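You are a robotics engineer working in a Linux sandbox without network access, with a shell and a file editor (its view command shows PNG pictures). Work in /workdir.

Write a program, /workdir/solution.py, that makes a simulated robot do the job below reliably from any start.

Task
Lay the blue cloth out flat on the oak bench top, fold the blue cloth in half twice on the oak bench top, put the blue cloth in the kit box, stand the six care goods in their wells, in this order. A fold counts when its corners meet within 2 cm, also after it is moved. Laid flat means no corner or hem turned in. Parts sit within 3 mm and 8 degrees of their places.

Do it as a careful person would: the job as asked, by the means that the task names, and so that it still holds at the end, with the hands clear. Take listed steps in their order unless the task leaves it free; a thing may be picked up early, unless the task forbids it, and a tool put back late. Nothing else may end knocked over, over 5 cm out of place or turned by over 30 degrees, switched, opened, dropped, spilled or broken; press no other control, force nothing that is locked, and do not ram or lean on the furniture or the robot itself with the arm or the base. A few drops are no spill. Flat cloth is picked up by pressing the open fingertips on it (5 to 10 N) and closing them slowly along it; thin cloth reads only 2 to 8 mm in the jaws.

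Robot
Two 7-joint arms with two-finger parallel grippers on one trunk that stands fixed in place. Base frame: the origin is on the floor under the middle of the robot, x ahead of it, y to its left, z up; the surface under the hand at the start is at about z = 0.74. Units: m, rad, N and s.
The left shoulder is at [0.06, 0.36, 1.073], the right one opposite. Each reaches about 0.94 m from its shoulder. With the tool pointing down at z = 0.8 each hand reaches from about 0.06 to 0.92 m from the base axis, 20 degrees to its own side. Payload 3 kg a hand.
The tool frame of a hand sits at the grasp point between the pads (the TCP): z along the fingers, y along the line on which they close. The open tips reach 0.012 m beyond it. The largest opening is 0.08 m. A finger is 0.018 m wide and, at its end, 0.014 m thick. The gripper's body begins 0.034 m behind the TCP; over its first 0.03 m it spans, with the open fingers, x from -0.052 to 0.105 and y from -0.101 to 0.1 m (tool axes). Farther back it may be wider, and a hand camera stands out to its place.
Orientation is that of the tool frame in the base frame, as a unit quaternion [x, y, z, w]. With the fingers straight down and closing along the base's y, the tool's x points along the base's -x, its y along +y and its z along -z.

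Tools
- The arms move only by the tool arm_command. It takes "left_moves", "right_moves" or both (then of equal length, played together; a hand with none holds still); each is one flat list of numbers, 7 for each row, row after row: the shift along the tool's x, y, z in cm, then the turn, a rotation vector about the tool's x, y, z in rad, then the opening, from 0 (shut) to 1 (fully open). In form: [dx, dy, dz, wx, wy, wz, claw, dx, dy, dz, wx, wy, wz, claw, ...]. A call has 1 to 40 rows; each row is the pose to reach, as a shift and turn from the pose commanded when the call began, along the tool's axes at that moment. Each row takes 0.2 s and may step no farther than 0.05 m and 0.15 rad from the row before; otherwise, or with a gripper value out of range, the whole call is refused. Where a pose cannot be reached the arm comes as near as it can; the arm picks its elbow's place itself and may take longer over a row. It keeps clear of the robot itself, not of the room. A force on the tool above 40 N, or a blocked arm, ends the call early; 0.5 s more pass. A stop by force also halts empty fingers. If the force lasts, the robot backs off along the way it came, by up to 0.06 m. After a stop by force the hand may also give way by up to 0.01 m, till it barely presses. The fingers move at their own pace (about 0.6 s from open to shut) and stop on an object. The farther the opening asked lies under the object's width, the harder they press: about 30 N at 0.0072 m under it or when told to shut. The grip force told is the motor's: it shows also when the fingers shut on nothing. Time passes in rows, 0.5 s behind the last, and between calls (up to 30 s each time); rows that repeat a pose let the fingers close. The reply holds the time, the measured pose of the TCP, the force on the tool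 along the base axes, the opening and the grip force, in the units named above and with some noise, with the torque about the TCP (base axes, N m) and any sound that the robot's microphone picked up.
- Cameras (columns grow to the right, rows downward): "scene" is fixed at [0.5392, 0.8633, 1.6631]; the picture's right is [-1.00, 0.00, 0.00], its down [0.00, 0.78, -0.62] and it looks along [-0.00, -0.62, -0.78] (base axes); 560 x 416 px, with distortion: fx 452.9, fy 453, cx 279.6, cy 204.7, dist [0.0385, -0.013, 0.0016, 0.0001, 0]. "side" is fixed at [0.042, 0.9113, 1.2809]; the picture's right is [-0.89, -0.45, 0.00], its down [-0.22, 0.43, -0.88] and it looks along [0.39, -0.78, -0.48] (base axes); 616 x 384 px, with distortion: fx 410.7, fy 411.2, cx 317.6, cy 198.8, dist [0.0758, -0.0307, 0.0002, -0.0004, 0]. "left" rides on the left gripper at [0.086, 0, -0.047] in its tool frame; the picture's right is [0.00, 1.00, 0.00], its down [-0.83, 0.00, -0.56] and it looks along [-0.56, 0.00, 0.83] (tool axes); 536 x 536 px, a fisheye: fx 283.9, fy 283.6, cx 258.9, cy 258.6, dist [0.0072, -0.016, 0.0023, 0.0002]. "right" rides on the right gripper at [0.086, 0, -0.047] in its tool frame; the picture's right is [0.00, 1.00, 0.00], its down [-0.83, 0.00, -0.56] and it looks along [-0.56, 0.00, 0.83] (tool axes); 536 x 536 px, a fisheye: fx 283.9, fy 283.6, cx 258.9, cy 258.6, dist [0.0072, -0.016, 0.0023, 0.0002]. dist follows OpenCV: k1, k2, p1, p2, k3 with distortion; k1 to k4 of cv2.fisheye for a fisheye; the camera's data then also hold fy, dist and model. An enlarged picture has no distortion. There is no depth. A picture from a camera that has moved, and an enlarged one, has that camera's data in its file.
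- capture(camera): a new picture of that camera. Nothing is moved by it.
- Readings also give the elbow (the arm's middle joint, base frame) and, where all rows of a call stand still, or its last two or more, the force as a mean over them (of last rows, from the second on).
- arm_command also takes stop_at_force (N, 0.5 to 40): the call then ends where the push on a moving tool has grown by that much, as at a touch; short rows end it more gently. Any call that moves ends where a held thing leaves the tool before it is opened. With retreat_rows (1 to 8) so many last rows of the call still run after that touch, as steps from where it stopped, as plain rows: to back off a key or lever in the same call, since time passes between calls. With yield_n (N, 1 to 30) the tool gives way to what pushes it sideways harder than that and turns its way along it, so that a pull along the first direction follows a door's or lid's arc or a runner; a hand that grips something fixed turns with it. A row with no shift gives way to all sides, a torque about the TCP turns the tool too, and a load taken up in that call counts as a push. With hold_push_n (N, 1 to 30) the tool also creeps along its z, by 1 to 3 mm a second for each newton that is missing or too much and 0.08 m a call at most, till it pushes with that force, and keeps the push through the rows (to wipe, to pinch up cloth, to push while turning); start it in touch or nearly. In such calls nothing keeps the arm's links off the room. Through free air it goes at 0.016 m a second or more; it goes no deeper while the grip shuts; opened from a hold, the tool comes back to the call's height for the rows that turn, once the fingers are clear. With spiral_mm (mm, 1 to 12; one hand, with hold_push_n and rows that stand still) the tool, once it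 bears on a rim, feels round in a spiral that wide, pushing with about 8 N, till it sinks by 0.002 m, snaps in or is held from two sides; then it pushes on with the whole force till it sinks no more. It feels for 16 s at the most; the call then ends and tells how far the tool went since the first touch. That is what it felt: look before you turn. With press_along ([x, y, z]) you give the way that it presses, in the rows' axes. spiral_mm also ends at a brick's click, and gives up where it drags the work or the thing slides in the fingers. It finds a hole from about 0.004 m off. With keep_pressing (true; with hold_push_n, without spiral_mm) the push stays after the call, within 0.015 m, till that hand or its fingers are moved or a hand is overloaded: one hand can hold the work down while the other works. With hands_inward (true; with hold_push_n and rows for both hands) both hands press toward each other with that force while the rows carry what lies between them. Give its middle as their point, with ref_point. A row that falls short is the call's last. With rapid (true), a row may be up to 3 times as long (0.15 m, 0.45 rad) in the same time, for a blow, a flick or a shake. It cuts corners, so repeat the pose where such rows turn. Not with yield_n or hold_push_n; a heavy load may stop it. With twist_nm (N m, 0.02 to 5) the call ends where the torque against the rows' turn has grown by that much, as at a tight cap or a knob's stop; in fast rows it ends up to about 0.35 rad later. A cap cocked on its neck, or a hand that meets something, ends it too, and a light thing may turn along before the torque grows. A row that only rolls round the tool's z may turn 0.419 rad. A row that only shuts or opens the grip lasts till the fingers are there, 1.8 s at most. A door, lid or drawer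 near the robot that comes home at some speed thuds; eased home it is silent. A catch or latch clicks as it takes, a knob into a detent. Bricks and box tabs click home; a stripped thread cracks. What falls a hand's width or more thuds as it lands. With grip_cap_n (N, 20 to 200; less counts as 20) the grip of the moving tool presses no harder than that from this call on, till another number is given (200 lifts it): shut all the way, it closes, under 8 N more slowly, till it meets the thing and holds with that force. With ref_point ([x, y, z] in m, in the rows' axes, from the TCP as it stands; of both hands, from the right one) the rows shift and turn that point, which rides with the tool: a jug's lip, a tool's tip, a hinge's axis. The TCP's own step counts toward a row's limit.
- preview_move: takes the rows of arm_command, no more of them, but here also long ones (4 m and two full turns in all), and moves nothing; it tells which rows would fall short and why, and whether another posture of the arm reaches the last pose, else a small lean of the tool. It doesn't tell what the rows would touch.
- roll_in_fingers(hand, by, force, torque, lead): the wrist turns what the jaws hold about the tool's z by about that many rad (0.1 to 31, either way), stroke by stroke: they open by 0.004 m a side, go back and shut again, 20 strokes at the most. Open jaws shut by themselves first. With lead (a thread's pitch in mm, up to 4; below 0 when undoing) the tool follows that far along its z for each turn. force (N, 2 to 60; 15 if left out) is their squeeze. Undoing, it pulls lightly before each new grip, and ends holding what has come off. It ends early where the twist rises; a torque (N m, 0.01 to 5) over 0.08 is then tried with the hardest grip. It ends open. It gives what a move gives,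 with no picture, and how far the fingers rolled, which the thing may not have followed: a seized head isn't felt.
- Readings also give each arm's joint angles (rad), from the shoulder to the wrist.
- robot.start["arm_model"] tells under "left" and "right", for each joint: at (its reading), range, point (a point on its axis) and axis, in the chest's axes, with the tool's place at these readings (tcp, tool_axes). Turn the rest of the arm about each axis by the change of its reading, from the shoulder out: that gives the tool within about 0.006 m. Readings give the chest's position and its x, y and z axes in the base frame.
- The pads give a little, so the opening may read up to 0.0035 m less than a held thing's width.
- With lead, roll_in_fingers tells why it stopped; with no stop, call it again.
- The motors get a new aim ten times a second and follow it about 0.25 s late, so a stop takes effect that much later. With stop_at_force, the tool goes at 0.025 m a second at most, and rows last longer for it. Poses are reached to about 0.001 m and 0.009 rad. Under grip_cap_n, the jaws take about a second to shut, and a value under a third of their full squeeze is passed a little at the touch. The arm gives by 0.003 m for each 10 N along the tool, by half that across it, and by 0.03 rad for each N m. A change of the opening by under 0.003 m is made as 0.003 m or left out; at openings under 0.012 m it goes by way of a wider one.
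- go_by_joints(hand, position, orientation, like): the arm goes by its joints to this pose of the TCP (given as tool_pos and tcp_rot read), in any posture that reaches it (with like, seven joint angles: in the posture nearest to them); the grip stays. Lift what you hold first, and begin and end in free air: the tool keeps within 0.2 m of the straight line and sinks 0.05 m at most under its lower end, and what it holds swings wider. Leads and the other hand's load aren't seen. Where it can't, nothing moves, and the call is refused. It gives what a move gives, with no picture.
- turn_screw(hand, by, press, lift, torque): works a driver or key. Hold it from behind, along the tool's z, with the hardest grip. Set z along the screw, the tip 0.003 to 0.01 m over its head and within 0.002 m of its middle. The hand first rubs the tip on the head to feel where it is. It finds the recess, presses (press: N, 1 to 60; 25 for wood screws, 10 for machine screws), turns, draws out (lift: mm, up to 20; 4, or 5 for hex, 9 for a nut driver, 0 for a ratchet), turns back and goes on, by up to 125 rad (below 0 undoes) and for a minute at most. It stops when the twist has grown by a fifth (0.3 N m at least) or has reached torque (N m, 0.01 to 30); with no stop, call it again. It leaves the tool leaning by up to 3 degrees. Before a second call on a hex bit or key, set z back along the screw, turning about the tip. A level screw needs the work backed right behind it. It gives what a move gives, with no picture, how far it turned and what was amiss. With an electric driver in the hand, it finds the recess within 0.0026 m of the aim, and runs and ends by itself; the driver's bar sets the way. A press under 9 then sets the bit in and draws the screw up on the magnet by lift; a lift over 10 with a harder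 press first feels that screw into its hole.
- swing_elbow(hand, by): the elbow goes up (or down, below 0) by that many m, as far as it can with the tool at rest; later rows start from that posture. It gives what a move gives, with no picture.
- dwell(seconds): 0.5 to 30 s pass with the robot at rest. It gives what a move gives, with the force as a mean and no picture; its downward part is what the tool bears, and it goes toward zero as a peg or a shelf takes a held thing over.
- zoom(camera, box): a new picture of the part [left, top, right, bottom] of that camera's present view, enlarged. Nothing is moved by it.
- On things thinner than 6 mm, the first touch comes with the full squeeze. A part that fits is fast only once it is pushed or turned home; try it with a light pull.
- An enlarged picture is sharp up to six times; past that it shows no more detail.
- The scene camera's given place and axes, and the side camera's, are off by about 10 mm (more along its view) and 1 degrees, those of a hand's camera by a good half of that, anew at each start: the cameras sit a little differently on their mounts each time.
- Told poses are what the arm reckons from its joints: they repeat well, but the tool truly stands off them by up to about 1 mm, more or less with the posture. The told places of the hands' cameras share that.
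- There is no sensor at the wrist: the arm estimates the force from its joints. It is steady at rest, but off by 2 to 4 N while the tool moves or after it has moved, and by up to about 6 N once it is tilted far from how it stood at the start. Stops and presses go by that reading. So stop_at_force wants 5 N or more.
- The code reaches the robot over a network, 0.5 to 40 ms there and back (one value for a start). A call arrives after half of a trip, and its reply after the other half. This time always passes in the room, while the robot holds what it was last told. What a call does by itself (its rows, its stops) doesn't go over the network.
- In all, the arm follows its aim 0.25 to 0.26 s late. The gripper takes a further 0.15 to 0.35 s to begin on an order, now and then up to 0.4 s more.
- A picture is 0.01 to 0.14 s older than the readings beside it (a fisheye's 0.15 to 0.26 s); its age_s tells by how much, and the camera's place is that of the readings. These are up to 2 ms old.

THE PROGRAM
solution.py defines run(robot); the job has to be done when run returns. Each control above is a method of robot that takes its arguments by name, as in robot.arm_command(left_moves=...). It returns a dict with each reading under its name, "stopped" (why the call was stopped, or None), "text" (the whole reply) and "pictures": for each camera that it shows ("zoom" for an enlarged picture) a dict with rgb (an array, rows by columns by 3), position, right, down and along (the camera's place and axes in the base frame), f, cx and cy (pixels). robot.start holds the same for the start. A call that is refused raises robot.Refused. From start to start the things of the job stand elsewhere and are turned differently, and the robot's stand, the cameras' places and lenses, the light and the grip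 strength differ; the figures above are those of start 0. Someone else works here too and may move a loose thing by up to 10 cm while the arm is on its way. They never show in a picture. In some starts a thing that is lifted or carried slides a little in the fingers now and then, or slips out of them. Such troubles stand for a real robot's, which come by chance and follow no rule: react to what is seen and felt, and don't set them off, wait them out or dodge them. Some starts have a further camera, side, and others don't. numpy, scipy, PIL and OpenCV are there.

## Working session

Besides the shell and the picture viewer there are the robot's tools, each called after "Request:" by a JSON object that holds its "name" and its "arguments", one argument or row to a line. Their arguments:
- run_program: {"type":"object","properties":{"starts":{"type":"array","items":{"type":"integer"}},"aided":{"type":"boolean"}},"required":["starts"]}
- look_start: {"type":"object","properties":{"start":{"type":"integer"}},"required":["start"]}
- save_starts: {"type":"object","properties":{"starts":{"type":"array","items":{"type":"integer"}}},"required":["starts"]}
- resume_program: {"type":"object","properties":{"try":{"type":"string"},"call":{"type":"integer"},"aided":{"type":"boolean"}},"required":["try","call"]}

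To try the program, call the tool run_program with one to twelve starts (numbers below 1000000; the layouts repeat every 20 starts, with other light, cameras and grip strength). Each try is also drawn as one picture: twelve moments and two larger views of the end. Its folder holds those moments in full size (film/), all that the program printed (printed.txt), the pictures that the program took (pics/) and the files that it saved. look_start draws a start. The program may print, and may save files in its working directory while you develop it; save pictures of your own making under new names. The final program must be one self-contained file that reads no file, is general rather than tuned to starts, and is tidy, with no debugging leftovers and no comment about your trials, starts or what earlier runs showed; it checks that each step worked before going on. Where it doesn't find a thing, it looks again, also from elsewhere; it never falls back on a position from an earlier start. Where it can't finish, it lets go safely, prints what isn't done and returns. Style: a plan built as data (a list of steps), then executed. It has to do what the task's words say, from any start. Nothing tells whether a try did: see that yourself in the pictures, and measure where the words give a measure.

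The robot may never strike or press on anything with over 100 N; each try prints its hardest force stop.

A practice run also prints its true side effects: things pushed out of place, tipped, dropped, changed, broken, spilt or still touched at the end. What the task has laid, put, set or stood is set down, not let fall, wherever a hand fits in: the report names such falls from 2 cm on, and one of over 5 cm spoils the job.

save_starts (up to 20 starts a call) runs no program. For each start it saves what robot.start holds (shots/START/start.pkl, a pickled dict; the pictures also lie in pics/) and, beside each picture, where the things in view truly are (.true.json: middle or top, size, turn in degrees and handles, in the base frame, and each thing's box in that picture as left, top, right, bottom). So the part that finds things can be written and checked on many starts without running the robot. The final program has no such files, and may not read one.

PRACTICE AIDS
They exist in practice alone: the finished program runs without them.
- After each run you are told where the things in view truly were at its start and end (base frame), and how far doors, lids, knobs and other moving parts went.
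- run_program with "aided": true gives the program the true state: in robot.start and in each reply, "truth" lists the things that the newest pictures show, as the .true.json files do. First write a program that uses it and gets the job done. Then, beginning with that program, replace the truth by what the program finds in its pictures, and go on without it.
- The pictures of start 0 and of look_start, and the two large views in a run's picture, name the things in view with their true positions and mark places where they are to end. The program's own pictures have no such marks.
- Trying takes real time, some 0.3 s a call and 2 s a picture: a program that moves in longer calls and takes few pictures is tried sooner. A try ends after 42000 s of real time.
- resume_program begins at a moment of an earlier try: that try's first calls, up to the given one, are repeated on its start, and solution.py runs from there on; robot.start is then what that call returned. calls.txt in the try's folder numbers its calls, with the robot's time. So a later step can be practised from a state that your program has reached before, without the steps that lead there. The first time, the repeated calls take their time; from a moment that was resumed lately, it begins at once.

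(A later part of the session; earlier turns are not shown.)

```bash
cd /workdir; ls; wc -l src/*.py dev/*.py; cat build.sh; cat src/g_cloth.py
```

```text
build.sh
cam.py
dev
kin.py
lg.sh
lint.py
m1.txt
m2.txt
mock.py
mock2.py
mounts6.pkl
off.py
pics
queue.txt
r.sh
runs
sh2.py
sheet.py
shots
solution.py
src
src_037
src_053
src_060
src_old
start0
sumrun.sh
sumstarts.py
t1.py
t10.py
t11.py
t12.py
t13.py
t14.py
t15.py
t16.py
t17.py
t18.py
t19.py
t2.py
t20.py
t21.py
t22.py
t23.py
t24.py
t25.py
t26.py
t27.py
t28.py
t29.py
t3.py
t30.py
t31.py
t32.py
t33.py
t34.py
t35.py
t36.py
t37.py
t38.py
t39.py
t39b.py
t4.py
t40.py
t41.py
t42.py
t43.py
t44.py
t45.py
t46.py
t47.py
t48.py
t49.py
t5.py
t6.py
t7.py
t8.py
t9.py
v
   391 src/a_core.py
    63 src/b_bench.py
   220 src/c_find.py
   127 src/d_shape.py
   191 src/e_room.py
   324 src/f_goods.py
   448 src/g_cloth.py
    59 src/h_plan.py
    45 dev/cyc.py
    19 dev/e1.py
     7 dev/e10.py
    16 dev/e11.py
    52 dev/e12.py
    16 dev/e2.py
    64 dev/e3.py
    42 dev/e4.py
    18 dev/e5.py
    22 dev/e6.py
    43 dev/e7.py
    25 dev/e8.py
    68 dev/e9.py
    76 dev/fold.py
    68 dev/full.py
    19 dev/goods_test.py
    41 dev/hooks.py
    38 dev/k.py
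   120 dev/lib.py
    22 dev/res.py
    37 dev/x.py
    22 dev/y.py
    13 dev/z.py
  2716 total
#!/bin/sh
cd /workdir; F=""; for n in "$@"; do F="$F dev/$n.py"; done; cat src/[a-y]*.py dev/hooks.py $F > solution.py; python3 lint.py


# ---------------------------------------------------------------- handling the cloth

# heights of the fingertips over the bench: short of the cloth, just clear of one layer, bearing on it
HOVER, SKIM, PRESS = 0.006, 0.0032, 0.001
PINCH_GAP = 0.044
GATHER_FORCE = 20
SWINGS = (0, -0.4, 0.4, -0.8, 0.8)
STILL = np.zeros(2)


class Cloth:
    """Looks at the cloth, pinches it and lets it go."""

    def __init__(self, arms, room):
        self.arms, self.room = arms, room
        self.shape = None
        self.shunned = []           # hands and places at which a pinch has just failed

    def outline_in(self, view, grain=0.001):
        room = self.room
        low, high = room.edges[[0, 2]] + 0.003, room.edges[[1, 3]] - 0.003
        plan = view.plan(low, high, BENCH_Z + 0.002, grain)
        blue = ((warmth(plan) < -0.02) & (plan[..., 1] > plan[..., 0])).astype(np.uint8)
        box = room.bay + turned([(-0.11, -0.11), (-0.11, 0.11), (0.22, 0.11), (0.22, -0.11)], room.box_heading())
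        in_box = cv2.fillConvexPoly(np.zeros_like(blue), np.int32((box - low)[:, ::-1] / grain), 1)
        blue &= (in_box == 0) | (plan[..., 1] > 1.28 * plan[..., 0] + 3)
        found = outlines(cv2.morphologyEx(blue, cv2.MORPH_OPEN, np.ones((3, 3))), low, grain)
        outline, area = max(found, key=lambda f: f[1], default=(None, 0.0))
        return Shape(outline) if area > 0.004 else None

    def aside(self, hand):
        """Where a hand waits while the other one works on the cloth."""
        return Pose(0.58, self.room.work[1] + 0.44 * SIDE[hand], 0.96, -SIDE[hand] * np.pi / 2)

    def see(self, around=None):
        """Finds the cloth's outline from above; looks from elsewhere if it is not under the camera."""
        work = self.room.work
        if around is None:
            around = work if self.shape else work + [0, 0.15]
        for shift in ((0, 0), (0, 0.25), (0, -0.25), (0.15, 0.1), (-0.1, 0.1)):
            above = {h: view_pose(h, around - [0, 0.02 * SIDE[h]], -SIDE[h] * np.pi / 2, 0.38, 0.45) for h in HANDS}
            hand, other = sorted(HANDS, key=lambda h: norm(camera_place(above[h])[:2] - around) + 0.015 * SIDE[h])
            self.shape = self.outline_in(self.arms.look_from(hand, {other: self.aside(other), hand: above[hand]}))
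            if self.shape and norm(self.shape.middle - around) < 0.13:
                return self.shape
            around = self.shape.middle if self.shape else work + shift
        raise Trouble("the cloth is not to be seen")

    def pinch_poses(self, hand, xy, ridge, gap, swings=(0,)):
        """Poses that pinch up a ridge of about this heading at xy, the plainest first, with their cost."""
        middle, options = middle_yaw(hand, xy), []
        cramped = 4 * max(0.42 - norm(xy - SHOULDER[hand][:2]), 0.0)
        shunned = any(h == hand and norm(xy - place) < 0.01 for h, place in self.shunned)
        for flip, swing, pitch in product((0, np.pi), swings, (0, -0.15, 0.15, -0.3, 0.3, 0.45)):
            pose = over_bench(pitched(xy, 0, wrap(ridge + flip + swing, middle), pitch, gap), HOVER)
            if in_reach(hand, pose) and self.room.clearance(pose) > 0.004 and not shunned:
                options.append((cramped + 0.5 * abs(swing) + abs(pitch) + 0.03 * abs(pose.yaw - middle), pose))
        return sorted(options)

    def pinch_one(self, hand, *spot):
        options = self.pinch_poses(hand, *spot)
        if not options:
            raise Trouble(f"the {hand} hand cannot reach the cloth")
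        return {hand: options[0][1]}

    def pinch_pair(self, spots, swings=(0,), turn=0.0):
        """The cost of poses for both hands that leave room between the arms, and the poses (None if there are none)."""
        options = [[(cost, pose, arm_balls(hand, pose)) for cost, pose in self.pinch_poses(hand, *spot, swings)
                    if abs(pose.yaw + turn - middle_yaw(hand, self.room.work + [0, 0.12 * SIDE[hand]])) < 2.3]
                   for hand, spot in zip(HANDS, spots)]
        for left, right in sorted(product(*options), key=lambda pair: pair[0][0] + pair[1][0]):
            if room_between(left[2], right[2]) > 0.029:
                return left[0] + right[0], dict(left=left[1], right=right[1])
        return np.inf, None

    def come_down(self, poses, level=PRESS):
        """Brings the fingertips down to this level, two hands from outside; an idle hand steps aside."""
        if not poses:
            raise Trouble("the hands cannot both reach the cloth")
        arms = self.arms
        self.shunned += [(h, xy_of(p)) for h, p in poses.items()]
        ways = {h: arms.route(h, self.aside(h)) for h in HANDS}
        for hand, pose in poses.items():
            outside, above = (within_reach(hand, shifted(pose, by, 0.09)) for by in (apart(poses, hand), (0, 0)))
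            ways[hand] = arms.route(hand, outside._replace(z=CLEAR_Z)) + [above, over_bench(pose, 0.018)]
        arms.go(ways)
        self.settle(poses, np.linspace(level + 0.006, level, 5))

    def settle(self, poses, levels):
        """Lowers the fingertips level by level: a press that begins in free air, or fast, would bounce."""
        self.arms.move({h: [over_bench(p, level) for level in levels] for h, p in poses.items()})

    def rub(self, slides, gap, rows, force, lead=2, rest=2):
        """Presses on the cloth while each hand slides that far and its fingers go to this gap."""
        poses = {h: self.arms.pose(h) for h in slides}
        self.arms.move({h: [shifted(p, slides[h] * k)._replace(gap=p.gap + (gap - p.gap) * k) for k in np.linspace(0, 1, rows)]
                        for h, p in poses.items()}, lead=lead, rest=rest, hold_push_n=force)

    def pinch(self, poses, drifts=None, force=7, level=PRESS):
        """Presses the open fingertips on the cloth and shuts them slowly, drifting so that no hem is strained."""
        self.come_down(poses, level)
        self.rub(drifts or dict.fromkeys(poses, STILL), 0.0, 9, force, rest=6)
        self.lift(poses, 0.03)
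        self.check_hold(poses)

    def gather(self, poses):
        """Pushes up an arch of cloth and shuts the fingers on it once they are off the bench, so that it stays upright."""
        self.come_down(poses)
        self.rub(dict.fromkeys(poses, STILL), 0.028, 7, GATHER_FORCE, lead=6, rest=4)
        self.lift(poses, 0.016, step=0.006, rest=1)
        self.arms.set_gap(poses, 0.0)

    def ungather(self, poses):
        """Lets the arch down again and draws it flat."""
        self.arms.set_gap(poses, 0.026)
        self.settle({h: p._replace(gap=0.026) for h, p in poses.items()}, (0.013, 0.008, 0.006, 0.004, 0.0025, PRESS))
        self.rub(dict.fromkeys(poses, STILL), FULL_GAP, 4, GATHER_FORCE, lead=6, rest=4)
        self.ease_off(poses, 0.008)

    def lift(self, hands, height, **options):
        self.arms.move({h: [shifted(self.arms.pose(h), (0, 0), height)] for h in hands}, **options)

    def check_hold(self, hands):
        if min(map(self.arms.gap, hands)) < 0.0007:
            raise Trouble("the cloth is not in the fingers")
        self.shunned = []

    def press_and_slide(self, slides, gap):
        """Irons the cloth under the hands while they slide and their fingers open; then takes them off it."""
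        self.settle({h: self.arms.pose(h) for h in slides}, (SKIM, 0.002, PRESS))
        self.rub(slides, gap, 6, 6)
        self.ease_off(slides, 0.0035)

    def ease_off(self, hands, height):
        """Takes the push away slowly, or the cloth would snap back."""
        self.lift(hands, height, step=height / 6)
        self.rise(hands)

    def rise(self, hands):
        poses = {h: self.arms.pose(h) for h in hands}
        self.arms.go({h: [within_reach(h, shifted(p, by, dz)) for by, dz in (((0, 0), 0.05), (apart(poses, h), 0.09))]
                      for h, p in poses.items()}, step=0.025)
        self.shunned = []

    def carry(self, poses, stations, width=None):
        """The ways of one hand, or of two as a pair, through stations (middle, height over the bench, turn so far)."""
        ways = {hand: [] for hand in poses}
        for (middle, height, turn), (hand, pose) in product(stations, poses.items()):
            offset = xy_of(pose) - middle_of(poses)
            xy = middle + turned(offset * width / 2 / norm(offset) if width else offset, turn)
            moved = Pose(*xy, BENCH_Z + height, pose.yaw + turn, *turned(pose[4:6], turn), 0.0)
            ways[hand].append(within_reach(hand, moved))
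        return ways

    def let_go(self):
        """Lowers the cloth if it hangs from a hand, opens the fingers and takes the hands away."""
        arms = self.arms
        holding = [h for h in HANDS if arms.asked_gap[h] == 0 and arms.gap(h) > 0.0007]
        if holding:
            arms.move({h: [within_reach(h, arms.pose(h)._replace(z=min(arms.pose(h).z, BENCH_Z + 0.05)))] for h in holding})
            arms.set_gap(holding, 0.04)
        arms.part_hands()


def over_bench(pose, level):
    """The pose at the height that leaves its fingertips this far over the bench."""
    lean = norm(np.array(pose[4:6]))
    return pose._replace(z=BENCH_Z + level + TIP * np.cos(lean) + 0.009 * np.sin(lean))


def middle_of(poses):
    return np.mean([xy_of(pose) for pose in poses.values()], axis=0)


def apart(poses, hand):
    """A step away from the other hand, if there is one: the longer, the closer they are."""
    offset = xy_of(poses[hand]) - middle_of(poses)
    return (len(poses) - 1) * np.clip(0.15 - norm(offset), 0.02, 0.09) * unit(heading(offset))


# ---------------------------------------------------------------- spreading the cloth

GIVE_UP = 3000                  # s on the robot's clock, after which the cloth is not laid out anew


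class Spreader:
    """Works on the cloth until it lies flat."""

    def __init__(self, cloth):
        self.cloth, self.arms, self.room = cloth, cloth.arms, cloth.room
        self.begin()

    def begin(self):
        self.held = []              # the places at which the cloth was last let go
        self.over = False           # whether it was turned over then, which leaves the held hem turned in
        self.ironed = []            # the directions in which it was ironed since
        self.skimmed = []           # the turned-in tips that were skimmed since
        self.largest = 0.0          # the share of its area that has shown at best
        self.stalls = 0             # how often in a row that has not grown

    def spread(self):
        self.begin()
        while self.arms.clock() < GIVE_UP:
            try:
                shape = self.cloth.see()
                if len(self.ironed) >= 2 and shape.is_flat(0.011 + 0.001 * len(self.ironed)):
                    return
                ends = self.next_stroke(shape)
                if ends:
                    self.stroke(ends)
                else:
                    self.rehang(shape)
            except Trouble as trouble:
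                print("while spreading the cloth:", trouble)
                self.cloth.let_go()
        raise Trouble("the cloth does not lie flat")

    def next_stroke(self, shape):
        """The two opposite tips to stroke next, or None if stroking will not help."""
        def may_yield(tip):
            return tip.short > BLUNT and all(tip.short < old.short - 0.004 or norm(tip.xy - old.xy) > 0.07
                                             for old in self.skimmed)

        def urge(ends):
            across = ends[0].xy - ends[1].xy
            times = sum(abs(across @ way) > 0.25 for way in self.ironed)
            return (times == 0) - norm(across) - 0.008 * times

        if not shape.lies_open():
            return None
        diagonals = [shape.tips()[first::2] for first in (0, 1)]
        if shape.flaps():
            return next((ends for ends in diagonals if any(map(may_yield, ends))), None)
        if shape.is_nearly_square() and norm(shape.sides[0]) > CLOTH_SIDE - 0.012 and not self.over and len(self.ironed) < 4:
            return max(diagonals, key=urge)
        return None

    def stroke(self, ends):
        """Skims two opposite tips outward. If neither is turned in, it irons them and draws their diagonal straight."""
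        cloth = self.cloth
        flaps = [tip for tip in ends if tip.short > BLUNT]
        tips = dict(zip(HANDS, sorted(ends, key=lambda tip: -tip.xy[1])))
        across = tips["left"].xy - tips["right"].xy
        outward = {h: SIDE[h] * across / norm(across) for h in HANDS}
        depth = {h: max(0.055, 2 * tip.short + 0.022) for h, tip in tips.items()}
        self.skimmed += flaps
        self.ironed += [] if flaps else [outward["left"]]
        poses = cloth.pinch_pair([(tips[h].xy - depth[h] * outward[h], heading(across), 0.0) for h in HANDS], SWINGS)[1]
        cloth.come_down(poses, SKIM)
        beyond = 0.012 if flaps else -0.014
        self.arms.move({h: [over_bench(shifted(p, (depth[h] + beyond) * outward[h]), SKIM)] for h, p in poses.items()},
                       step=0.008)
        if flaps:
            cloth.rise(poses)
        else:
            slack = np.clip(CLOTH_SIDE * np.sqrt(2) - 0.002 - norm(across), 0.002, 0.08)
            cloth.press_and_slide({h: slack / 2 * outward[h] for h in HANDS}, 0.0)

    def rehang(self, shape):
        """Hangs the cloth by two corners and lays it down; the other way up if a hanging corner stayed turned under."""
        self.stalls = 0 if shape.share > self.largest + 0.04 else self.stalls + 1
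        self.largest, self.ironed, self.skimmed = max(self.largest, shape.share), [], []
        tucks = [tip.xy for tip in shape.flaps() if self.held and norm(tip.xy - self.held).min() > 0.15]
        over = bool(tucks) and not self.over
        if over:
            avoid, dislike = tucks, 1.5
        else:
            avoid, dislike = self.held, 3.0 if self.over else 0.9 * (shape.share > 0.56)
        stuck = self.stalls >= (4 if shape.share < 0.7 else 9)
        poses = not stuck and self.best_pair(shape, avoid, dislike, deep=shape.share < 0.65 and self.stalls % 2)
        if poses:
            self.stretch_and_lay(shape, poses, over)
            self.held, self.over = [xy_of(self.arms.pose(hand)) for hand in HANDS], over
        else:
            self.begin()
            self.tow(shape, aloft=stuck)

    def best_pair(self, shape, avoid, dislike, deep):
        """The poses for the two vertices most worth holding, or None. One place to avoid costs `dislike`, two far more."""
        def merit_of(a, b):
            avoided = sum(any(norm(vertex.xy - xy) < 0.08 for xy in avoid) for vertex in (a, b))
            return pair_merit(shape, a, b) - dislike * avoided - 3 * (avoided == 2)

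        pairs = [(merit_of(a, b), a, b) for a, b in permutations(shape.vertices, 2)
                 if norm(a.xy - b.xy) > 0.13 and abs(wrap(heading(a.xy - b.xy) - np.pi / 2)) < 1.62]
        best = (max((pair[0] for pair in pairs), default=0) - 1.5 - (dislike + 0.5) * len(avoid), None)
        for merit, a, b in sorted(pairs, key=lambda pair: -pair[0]):
            if merit < best[0]:
                break
            spots = [spot_at(a, deep), spot_at(b, deep)]
            turn = wrap(np.pi / 2 - heading(spots[0][0] - spots[1][0]))
            cost, poses = self.cloth.pinch_pair(spots, SWINGS, turn)
            best = max(best, (merit - 0.8 * cost - 0.25 * abs(turn), poses), key=lambda option: option[0])
        return best[1]

    def tow(self, shape, aloft):
        """Drags the cloth to the work square; from the box's side, or if it is there already, it goes through the air."""
        cloth, work = self.cloth, self.room.work
        way = work - shape.middle
        hand = "right" if way[1] > 0.12 else "left"
        aloft = aloft or hand == "right" or norm(way) < 0.05
        ahead = shape.points[np.argmax((shape.points - shape.middle) @ way
                                       - 3 * np.abs(cross(shape.points - shape.middle, way)))]
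        xy = shape.middle + (0.6 if aloft or shape.share > 0.4 else 0.1) * (ahead - shape.middle)
        poses = cloth.pinch_one(hand, xy, heading(way), 0.05, (0, -0.5, 0.5, -1.0, 1.0))
        cloth.pinch(poses)
        if aloft:
            stations = [(xy, 0.30, 0), (work + [0.13, 0], 0.28, 0), (work - [0.11, 0], 0.03, 0)]
        else:
            stations = [(xy + way, 0.045, 0), (xy + way, 0.03, 0)]
        self.arms.go(cloth.carry(poses, stations), within=0.04)
        self.arms.set_gap([hand], 0.05)

    def stretch_and_lay(self, shape, poses, over):
        """Hangs the cloth from both hands, draws it taut and lays it down behind them, the other way up if `over`."""
        arms, cloth = self.arms, self.cloth
        across = xy_of(poses["left"]) - xy_of(poses["right"])
        turn = wrap(np.pi / 2 - heading(across))
        way = np.array([np.sign(cross(across, shape.middle - middle_of(poses))) * (-1 if over else 1), 0])
        give = {h: SIDE[h] * PINCH_GAP / 2 * abs(cross(unit(p.yaw), across)) / norm(across) for h, p in poses.items()}
        cloth.pinch(poses, {h: -give[h] * across / norm(across) * (norm(across) > 0.2) for h in HANDS})
        middle, end = middle_of(poses), self.room.work + way * (CLOTH_SIDE / 2 - 0.03)
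        start = np.minimum(end - 0.33 * way + [0, 0.02], 0.80)
        arms.go(cloth.carry(poses, [(middle + (start - middle) * k ** 2, 0.10 + 0.21 * k ** 0.5, turn * k)
                                    for k in np.linspace(0.1, 1, 5)], arms.span()), within=0.04)
        arms.move(cloth.carry(poses, [(start, 0.31, turn)], 0.35), step=0.005, stop_at_force=6)
        width = arms.span() - 0.005
        end[1] += max(0.0, width - 0.245) * 0.7
        slope = ((0, 0.29), (0.35, 0.235), (0.92, 0.035), (1, 0.03 if over else TIP + HOVER))
        arms.go(cloth.carry(poses, [(start + (end - start) * k, height, turn) for k, height in slope], width), step=0.035)
        if over:
            arms.set_gap(HANDS, PINCH_GAP)
            cloth.rise(HANDS)
        else:
            cloth.press_and_slide({h: 0.015 * way + [0, give[h]] for h in HANDS}, PINCH_GAP)


def spot_at(vertex, deep):
    """Where to pinch a vertex of the outline, the heading of the ridge, and the opening. A deep pinch takes one layer."""
    inset = 0.055 if deep else np.clip(0.027 / np.tan(vertex.angle / 2), 0.02, 0.035)
    return vertex.xy + inset * unit(vertex.inward), vertex.inward, PINCH_GAP


# ---------------------------------------------------------------- folding the cloth and putting it away

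GATHER_OFFSETS = (-0.03, -0.02, 0.03, -0.035, 0.0)      # along the oblong's middle line, in the order to try them
FOUR_LAYERS = 0.0028            # what the jaws read at least when they hold both plies
SCOOP_GAP = 0.034
SCOOP_DEPTH = 0.022             # of the finger that stands on the pack, from the pack's edge
TO_THE_RIGHT = np.array([0.0, -1.0])


def scoop_spot(shape, facing):
    """Where open fingers stand astride the pack's edge that faces this way, and that edge's own outward direction."""
    a, b = sorted((corner.xy for corner in shape.corners), key=lambda xy: xy @ facing)[2:]
    middle, way = (a + b) / 2, unit(wrap(heading(a - b) + np.pi / 2, heading(facing), np.pi))
    edge = shape.points[np.abs(cross(shape.points - middle, way)) < 0.01]
    return middle + way * (((edge - middle) @ way).max() - SCOOP_DEPTH + SCOOP_GAP / 2), way


class Folder:
    """Folds the flat cloth twice and draws it into the box."""

    def __init__(self, cloth):
        self.cloth, self.arms, self.room = cloth, cloth.arms, cloth.room

    def hang_and_lay(self, poses, turn, end, way, sweep, height):
        """Lifts the cloth by a fold until both halves hang, and lays them down together, the fold leading."""
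        arms, cloth = self.arms, self.cloth
        start = end - way * sweep
        arms.go(cloth.carry(poses, [(middle_of(poses), 0.17, 0), (start, 0.17, turn)]), step=0.025, rest=2)
        cloth.check_hold(poses)
        arms.go(cloth.carry(poses, [(start, height, turn), (end - 0.13 * way, 0.105, turn),
                                    (end - 0.015 * way, 0.03, turn), (end, 0.021, turn)]), step=0.025)

    def fold_first(self):
        """Pinches the middle line near both hems and lays the halves down towards the robot."""
        arms, cloth, way = self.arms, self.cloth, unit(np.pi)
        centre, lines = cloth.shape.middle_lines()
        line = max(lines, key=lambda line: abs(line[1]))
        line = line * np.sign(line[1]) * (1 - PINCH_GAP / norm(line))
        poses = cloth.pinch_pair([(centre + SIDE[h] * line / 2, heading(line), PINCH_GAP) for h in HANDS])[1]
        cloth.pinch(poses)
        self.hang_and_lay(poses, np.pi / 2 - heading(line), self.room.work + 0.085 * way, way, 0.26, 0.15)
        arms.set_gap(poses, 0.03)
        arms.go({h: [within_reach(h, shifted(arms.pose(h), way * 0.03, 0.02))] for h in poses}, step=0.02)
        cloth.rise(poses)
        self.check_halves()

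    def check_halves(self):
        if not self.cloth.see().is_oblong(CLOTH_SIDE / 2, CLOTH_SIDE, 0.012):
            raise Trouble("the halves do not lie on each other")

    def fold_second(self):
        """Gathers both plies on the oblong's middle line, and lays its halves down beside the box, the fold towards it."""
        arms, cloth, bay = self.arms, self.cloth, self.room.bay
        for offset in GATHER_OFFSETS:
            centre, lines = cloth.shape.middle_lines()
            ridge = wrap(heading(min(lines, key=norm)), 0, np.pi)
            poses = cloth.pinch_one("left", centre + offset * unit(ridge), ridge, FULL_GAP)
            cloth.gather(poses)
            if arms.gap("left") >= FOUR_LAYERS or offset == GATHER_OFFSETS[-1]:
                break
            cloth.ungather(poses)
            self.check_halves()
        cloth.check_hold(poses)
        end = np.array([bay[0] + offset, max(bay[1] + BAY_SIDE / 2 + 0.08, 0.0)])
        self.hang_and_lay(poses, -ridge, end, TO_THE_RIGHT, 0.29, 0.16)
        arms.set_gap(poses, 0.02)
        cloth.rise(poses)
        if not cloth.see(end - 0.06 * TO_THE_RIGHT).is_pack(0.0085 + self.leeway()):
            raise Trouble("the quarters do not lie on each other")

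    def leeway(self):
        """The checks ask for less once there is little time left to begin anew."""
        return np.interp(self.arms.clock(), (GIVE_UP - 900, GIVE_UP - 300), (0.0, 0.004))

    def stow(self):
        """Scoops up the pack's fold with the right hand and draws the pack over the rim into the box."""
        arms, cloth, room = self.arms, self.cloth, self.room
        room.look_at_box()
        into = unit(room.box_heading())
        xy, way = scoop_spot(cloth.shape, into)
        turn = wrap(heading(into) - heading(way))
        stations = [(xy + 0.015 * way, 0.055, 0)] + [
            (room.bay + into * along, height, turn)
            for along, height in ((-0.11, 0.067), (-0.02, 0.067), (0.045, 0.028), (0.062, 0.023))]
        options = [(min(room.goods_clearance(p) for p in cloth.carry({"right": pose}, stations)["right"]), cost, pose)
                   for cost, pose in cloth.pinch_poses("right", xy, heading(way) + np.pi / 2, SCOOP_GAP)]
        if not options:
            raise Trouble("the right hand cannot reach the pack")
        poses = {"right": min(options, key=lambda option: option[1] - 50 * min(option[0], 0.015))[2]}
        cloth.pinch(poses, {"right": -way * SCOOP_GAP / 2}, force=6, level=PRESS + 0.004)
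        arms.go(cloth.carry(poses, stations), step=0.02)
        arms.set_gap(poses, 0.024)
        cloth.rise(poses)
        room.look_at_box()
        self.check_stowed()

    def check_stowed(self, within=0.013):
        room = self.room
        shape = self.cloth.see(room.bay)
        if np.abs(turned(shape.points - room.bay, -room.box_heading())).max() > BAY_SIDE / 2:
            raise Trouble("the cloth is not inside the box")
        if not shape.is_pack(within + self.leeway()):
            raise Trouble("the cloth has not stayed folded")
```

```bash
cd /workdir; cat src/a_core.py
```

```text
"""Spread a cloth, fold it twice, put it in the kit box and stand six care goods in their wells."""
from collections import Counter, namedtuple
from contextlib import suppress
from functools import partial
from itertools import chain, permutations, product

import cv2
import numpy as np
from scipy.optimize import least_squares, minimize
from scipy.spatial.transform import Rotation

HANDS = ("left", "right")
SHOULDER = {"left": np.array([0.06, 0.36, 1.073]), "right": np.array([0.06, -0.36, 1.073])}
SIDE = {"left": 1, "right": -1}
UPPER_ARM, FOREARM = 0.3266, 0.3928
ELBOW_KINKS = (0.2554, 0.2116)  # how far these two stand off the arm's line when the joints read 0
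BENCH_Z = 0.74
TIP = 0.012                     # the fingertips reach this far beyond the TCP
FULL_GAP = 0.08
CLEAR_Z = 0.90                  # a TCP this high passes over everything on the bench
CAMERA_ON_TOOL = np.array([0.086, 0.0, -0.047])

# yaw: the way the hand's camera faces; lean: the way the fingers point (rad); gap: jaw opening
Pose = namedtuple("Pose", "x y z yaw lean_x lean_y gap", defaults=(0.0, 0.0, 0.0, FULL_GAP))


class Trouble(Exception):
    """A motion or a step did not come out as planned."""


# ---------------------------------------------------------------- geometry

def unit(angle):
    return np.array([np.cos(angle), np.sin(angle)])


def heading(v):
    return float(np.arctan2(v[1], v[0]))


def norm(v):
    return np.linalg.norm(v, axis=-1)


def wrap(angle, centre=0.0, period=2 * np.pi):
    return (angle - centre + period / 2) % period - period / 2 + centre


def turned(v, angle):
    return np.asarray(v) @ np.array([unit(angle), unit(angle + np.pi / 2)])


def at_height(xy, z):
    xy = np.asarray(xy, float)
    return np.concatenate([xy, np.broadcast_to(z, xy.shape[:-1])[..., None]], -1)


def xy_of(pose):
    return np.array(pose[:2])


def shifted(pose, by, dz=0.0):
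    return pose._replace(x=pose.x + by[0], y=pose.y + by[1], z=pose.z + dz)


def rotation_of(pose):
    return (Rotation.from_rotvec([pose.lean_y, -pose.lean_x, 0])
            * Rotation.from_euler("z", pose.yaw) * Rotation.from_quat([0, 1, 0, 0]))


def middle_yaw(hand, xy):
    """The yaw at which the last joint is in the middle of its range."""
    return heading(np.asarray(xy) - SHOULDER[hand][:2]) - SIDE[hand] * np.pi / 4


def wrist_of(hand, pose):
    """From the shoulder to the wrist, with the elbow up."""
    along = rotation_of(pose).apply([0, 0, 1])
    flange = np.array(pose[:3]) - 0.21 * along - SHOULDER[hand]
    outward = at_height(unit(heading(flange)), 0.0)
    outward -= along * (outward @ along)
    return flange - 0.088 * outward / norm(outward)


def posture(hand, pose):
    """The joint angles for a pose, with the elbow over the line from the shoulder to the hand; rough if it leans aside."""
    def angle(a, b, opposite):
        return np.arccos(np.clip((a * a + b * b - opposite ** 2) / (2 * a * b), -1, 1))

    wrist, outward = wrist_of(hand, pose), heading(xy_of(pose) - SHOULDER[hand][:2])
    shoulder = np.arctan2(wrist[:2] @ unit(outward), wrist[2]) - angle(UPPER_ARM, norm(wrist), FOREARM) - ELBOW_KINKS[0]
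    elbow = np.pi - angle(UPPER_ARM, FOREARM, norm(wrist)) + sum(ELBOW_KINKS)
    return [-SIDE[hand] * outward, shoulder, 0, elbow, 0, np.pi - shoulder - elbow - unit(outward) @ pose[4:6],
            SIDE[hand] * (pose.yaw - outward)]


def in_reach(hand, pose):
    return (0.222 < norm(wrist_of(hand, pose)) < 0.70 and abs(pose.yaw - middle_yaw(hand, pose[:2])) < 2.65
            and posture(hand, pose)[5] > -0.55)


def within_reach(hand, pose):
    """The pose, leant towards or away from the shoulder as little as it takes to reach it."""
    outward = unit(heading(xy_of(pose) - SHOULDER[hand][:2]))
    for lean in sorted(np.arange(-0.7, 0.9, 0.05), key=abs):
        leant = pose._replace(lean_x=pose.lean_x + lean * outward[0], lean_y=pose.lean_y + lean * outward[1])
        if 0.235 < norm(wrist_of(hand, leant)) < 0.69:
            return leant
    return pose


def arm_balls(hand, pose):
    """Balls that cover a hand and its forearm, as rows of x, y, z and radius."""
    on_tool = np.array([(0, y, -0.065, 0.04) for y in np.linspace(-0.07, 0.07, 5)]
                       + [(x, 0, -0.055, 0.027) for x in (-0.028, 0.05, 0.085)]
                       + [(0, 0, z, 0.055) for z in (-0.13, -0.17, -0.21, -0.25)])
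    wrist = wrist_of(hand, pose)
    sag = np.sqrt(max(0.365 ** 2 - norm(wrist / 2) ** 2, 0.0))
    forearm = SHOULDER[hand] + np.linspace(wrist, 0.45 * wrist + [0, 0, sag], 8)
    return np.vstack([np.c_[rotation_of(pose).apply(on_tool[:, :3]) + pose[:3], on_tool[:, 3]],
                      at_height(forearm, 0.075)])


def room_between(a, b):
    """The least room between two sets of balls."""
    return (norm(a[:, None, :3] - b[:, :3]) - a[:, 3:] - b[:, 3]).min()


def pitched(xy, z, yaw, pitch, gap=FULL_GAP):
    """A pose whose fingers lean about the line on which they close; above 0 away from the camera."""
    return Pose(*xy, z, yaw, *(pitch * unit(yaw)), gap)


def pitch_of(pose):
    return float(unit(pose.yaw) @ pose[4:6])


def hand_points(pose):
    """Points over the underside of a hand: fingers, body and camera."""
    fingers = [(x, side * (pose.gap / 2 + t * thick), z) for x in (-0.009, 0.009) for side in (-1, 1)
               for t in (0, 0.5, 1) for z, thick in ((TIP, 0.014), (-0.008, 0.014), (-0.022, 0.026))]
    body = list(product(np.linspace(-0.033, 0.033, 5), np.linspace(-0.103, 0.103, 14), [-0.034]))
    stalks = list(product([-0.052, 0.066, 0.085, 0.105], [-0.025, 0, 0.025], [-0.034]))
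    wrist = [(*(0.06 * unit(a)), -0.12) for a in np.arange(8) * np.pi / 4]
    return rotation_of(pose).apply(fingers + body + stalks + wrist) + pose[:3]


def clearance(pose, posts, walls):
    """The least room between a hand and the walls or upright posts (rows of x, y, radius, top)."""
    points = hand_points(pose)
    room = np.maximum(norm(points[:, None, :2] - posts[:, :2]) - posts[:, 2], points[:, 2:] - posts[:, 3])
    return min(room.min(initial=1.0), walls[0] - points[:, 0].max(), points[:, 1].min() - walls[1],
               points[:, 2].min(where=np.arange(len(points)) >= 36, initial=1.0) - BENCH_Z)


def camera_place(pose):
    return rotation_of(pose).apply(CAMERA_ON_TOOL) + pose[:3]


def view_pose(hand, xy, yaw, height, lean=0.3):
    """The pose that puts the hand's camera at this height as nearly over xy as it gets, looking nearly straight down."""
    pose = pitched((0, 0), 0, yaw, -lean)
    x, y, z = at_height(xy, BENCH_Z + height) - camera_place(pose)
    pose = pose._replace(x=x, y=y, z=z)
    outward = unit(heading(xy_of(pose) - SHOULDER[hand][:2]))
    nearby = (shifted(pose, by * outward) for by in sorted(np.arange(-0.7, 0.3, 0.01), key=abs))
    return next((near for near in nearby if 0.25 < norm(wrist_of(hand, near)) < 0.67), pose)


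# ---------------------------------------------------------------- cameras

OAK = np.array([190.0, 155.0, 110.0])


def balanced(rgb):
    """The picture, smoothed a little and scaled so that the bench top has its usual colour."""
    image = cv2.GaussianBlur(np.asarray(rgb, np.float32), (0, 0), 0.7)
    r, g, b = np.moveaxis(image, -1, 0)
    oak = (r > 50) & (r > g) & (g > 1.08 * b) & (r > 1.25 * b)
    gain = OAK / np.median(image[oak], axis=0) if oak.sum() > 500 else 1.0
    return (image * gain).astype(np.float32)


def warmth(colour):
    """About 0.26 on oak, near 0 on grey things, below 0 on blue ones."""
    return (colour[..., 0] - colour[..., 2]) / (colour[..., 0] + colour[..., 2] + 10)


def largest_blob(mask):
    _, labels, stats, _ = cv2.connectedComponentsWithStats(mask.astype(np.uint8))
    return labels == 1 + np.argmax(stats[1:, cv2.CC_STAT_AREA]) if len(stats) > 1 else labels > 0


def outlines(mask, low, grain):
    """The outer outlines of a plan's mask, as places, with their areas."""
    found = cv2.findContours(mask.astype(np.uint8), cv2.RETR_EXTERNAL, cv2.CHAIN_APPROX_NONE)[0]
    return [(c[:, 0, ::-1] * grain + low, cv2.contourArea(c) * grain ** 2) for c in found]


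class View:
    """A picture of a hand's fisheye camera, with the means to go between pixels and places."""

    def __init__(self, picture, mount=np.zeros(6)):
        self.picture = picture
        self.colour = balanced(picture["rgb"])
        self.hsv = cv2.cvtColor(self.colour, cv2.COLOR_RGB2HSV)
        self.focal = np.array([picture["f"], picture.get("fy", picture["f"])])
        self.centre = np.array([picture["cx"], picture["cy"]])
        self.lens = np.r_[picture["dist"][::-1], 1.0]
        self.remount(mount)

    def remount(self, mount):
        """Corrects the told camera place by a shift and a turn, both in the camera's axes."""
        told = np.array([self.picture[k] for k in ("right", "down", "along")], float).T
        self.origin = np.array(self.picture["position"], float) + told @ mount[:3]
        self.axes = told @ Rotation.from_rotvec(mount[3:]).as_matrix()

    def pixels(self, points):
        d = (np.asarray(points, float) - self.origin) @ self.axes
        r = np.maximum(norm(d[..., :2]), 1e-9)
        angle = np.minimum(np.arctan2(r, d[..., 2]), 1.5)
        bent = angle * np.polyval(self.lens, angle ** 2)
        return self.centre + self.focal * d[..., :2] * (bent / r)[..., None]

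    def rays(self, pixels):
        d = (np.asarray(pixels, float) - self.centre) / self.focal
        bent = np.maximum(norm(d), 1e-9)
        angle = bent
        for _ in range(5):
            angle = bent / np.polyval(self.lens, angle ** 2)
        return at_height(d * (np.sin(angle) / bent)[..., None], np.cos(angle)) @ self.axes.T

    def places(self, pixels, z):
        """Where the rays of these pixels meet the level plane at height z."""
        rays = self.rays(pixels)
        return self.origin[:2] + rays[..., :2] * (z - self.origin[2]) / np.minimum(rays[..., 2:], -1e-3)

    def sample(self, image, points):
        """The values of an image-sized array at a two-dimensional array of points."""
        uv = self.pixels(points).astype(np.float32)
        return cv2.remap(image, uv[..., 0], uv[..., 1], cv2.INTER_LINEAR)

    def plan(self, low, high, z, grain):
        """The level plane at height z seen from above: cell [i, j] lies at low + grain * (i, j)."""
        grid = np.meshgrid(*(np.arange(a, b, grain) for a, b in zip(low, high)), indexing="ij")
        return self.sample(self.colour, at_height(np.stack(grid, -1), z))


# ---------------------------------------------------------------- arms

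class Arms:
    """Moves the hands through poses given in the base frame and keeps the latest readings."""

    def __init__(self, robot):
        self.robot = robot
        self.readings = dict(robot.start)
        self.asked_gap = {h: FULL_GAP if self.gap(h) > FULL_GAP / 2 else 0.0 for h in HANDS}
        self.mount = {h: np.zeros(6) for h in HANDS}
        self.walls = (np.inf, -np.inf)          # x of the wall ahead, y of the wall on the right

    def call(self, control, **arguments):
        try:
            reply = getattr(self.robot, control)(**arguments)
        except self.robot.Refused as refusal:
            raise Trouble(f"{control} was refused: {refusal}")
        self.readings.update(reply)
        return reply

    def clock(self):
        return float(self.readings["clock"])

    def gap(self, hand):
        return float(self.readings[hand + "_opening"])

    def force(self, hand):
        return np.array(self.readings[hand + "_force"], float)

    def pose(self, hand):
        position = self.readings[hand + "_tool_pos"]
        rotation = Rotation.from_quat(self.readings[hand + "_tcp_rot"])
        along = rotation.apply([0, 0, 1])
        lean = unit(heading(along)) * np.arctan2(norm(along[:2]), -along[2])
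        upright = Rotation.from_rotvec([-lean[1], lean[0], 0]) * rotation
        yaw = wrap(heading(upright.apply([-1, 0, 0])), middle_yaw(hand, position[:2]))
        return Pose(*position, yaw, *lean, self.asked_gap[hand])

    def span(self):
        return norm(xy_of(self.pose("left")) - xy_of(self.pose("right")))

    def look(self, hand):
        return View(self.call("capture", camera=hand)["pictures"][hand], self.mount[hand])

    def rows(self, hand, poses):
        now = self.pose(hand)
        back = rotation_of(now).inv()
        return [round(float(v), 5) for p in poses
                for v in (*back.apply(np.subtract(p[:3], now[:3])) * 100,
                          *(back * rotation_of(p)).as_rotvec(), np.clip(p.gap / FULL_GAP, 0, 1))]

    def move(self, ways, step=0.045, lead=0, rest=0, **options):
        """Takes each hand through its list of poses, together. Returns why it stopped, or None."""
        last = {h: self.pose(h) for h in ways}
        paths = {h: [last[h]] * lead for h in ways}
        for i in range(max(map(len, ways.values()))):
            goal = {h: way[min(i, len(way) - 1)] for h, way in ways.items()}
            change = {h: np.subtract(goal[h], last[h]) for h in ways}
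            count = int(np.ceil(max(max(norm(c[:3]) / step, norm(c[3:6]) / 0.13) for c in change.values())))
            if count == 0 and (i == 0 or any(c[6] for c in change.values())):
                count = 1
            for h in ways:
                paths[h] += [Pose(*(last[h] + change[h] * (k + 1) / count))._replace(gap=goal[h].gap)
                             for k in range(count)]
            last = goal
        paths = {h: path + path[-1:] * rest for h, path in paths.items()}
        rows = 40 if all(np.ptp([p.yaw for p in path]) < 2.6 for path in paths.values()) else 20
        for i in range(0, max(map(len, paths.values())), rows):
            part = {h: path[i:i + rows] for h, path in paths.items()}
            reply = self.call("arm_command", **{h + "_moves": self.rows(h, part[h]) for h in ways}, **options)
            self.asked_gap.update({h: part[h][-1].gap for h in ways})
            if reply["stopped"]:
                return reply["stopped"]
        return None

    def go(self, ways, within=0.015, **options):
        """Like move, but the hands have to arrive."""
        stopped = self.move(ways, **options)
        if stopped:
            raise Trouble(f"stopped on the way: {stopped}")
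        for hand, way in ways.items():
            miss = np.subtract(self.pose(hand), way[-1])
            if norm(miss[:3]) > within or norm(miss[3:6]) > 10 * within:
                raise Trouble(f"the {hand} hand fell short")

    def route(self, hand, goal):
        """Up, off the walls, round the shoulder rather than past it, and down to the goal."""
        def inside(pose):
            return pose._replace(x=min(pose.x, self.walls[0] - 0.14), y=max(pose.y, self.walls[1] + 0.14))

        start, end = (p._replace(z=max(p.z, CLEAR_Z)) for p in (self.pose(hand), goal))
        half = Pose(*np.add(inside(start), inside(end)) / 2)._replace(gap=goal.gap)
        out = [xy_of(p) - SHOULDER[hand][:2] for p in (half, start, end)]
        detour = max(0.0, min(0.36, (norm(out[1]) + norm(out[2])) / 2) - norm(out[0]))
        return [start, inside(start), shifted(half, unit(heading(out[0])) * detour), inside(end), end, goal]

    def travel(self, goals, **options):
        self.go({h: self.route(h, goal) for h, goal in goals.items()}, **options)

    def reach(self, goal, **options):
        """Takes the right hand there. Beside the wall it turns first, by its joints: turning on the way swings the elbow out."""
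        start, inside = self.route("right", goal)[:2]
        turn = goal.yaw - middle_yaw("right", goal[:2]) - inside.yaw + middle_yaw("right", inside[:2])
        if self.has_strayed("right") or abs(turn) > 0.6 and self.walls[1] > SHOULDER["right"][1] - 0.3:
            inside = inside._replace(z=max(inside.z, CLEAR_Z + 0.04))
            self.go({"right": [start, inside]}, **options)
            self.by_joints("right", inside._replace(yaw=inside.yaw + turn))
        self.travel({"right": goal}, **options)

    def has_strayed(self, hand):
        """Whether the elbow is off to one side."""
        return abs(self.readings[hand + "_joint angles"][2]) > 0.45

    def by_joints(self, hand, pose):
        with suppress(Trouble):
            self.call("go_by_joints", hand=hand, position=[float(v) for v in pose[:3]],
                      orientation=rotation_of(pose).as_quat().tolist(), like=[float(v) for v in posture(hand, pose)])

    def look_from(self, hand, poses):
        """A picture of this hand's camera, once the hands are at about these poses, high over the bench."""
        self.travel(poses, within=0.06, rest=1)
        view = self.look(hand)
        for moved in filter(self.has_strayed, poses):
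            self.by_joints(moved, self.pose(moved))
        return view

    def park_left(self):
        if norm(np.subtract(self.pose("left"), parked("left"))[:4]) > 0.05:
            self.travel({"left": parked("left")}, within=0.06)

    def part_hands(self):
        """Moves the hands up and away from each other, as far as they will go."""
        across = unit(heading(xy_of(self.pose("left")) - xy_of(self.pose("right")))) + [0, 1]
        for hand in HANDS * 2:
            self.move({hand: [shifted(self.pose(hand), 0.02 * SIDE[hand] * across, 0.03)]})

    def set_gap(self, hands, gap, **options):
        self.move({h: [self.pose(h)._replace(gap=gap)] for h in hands}, **options)


def parked(hand):
    return Pose(0.56, 0.38 * SIDE[hand], 1.02)
```

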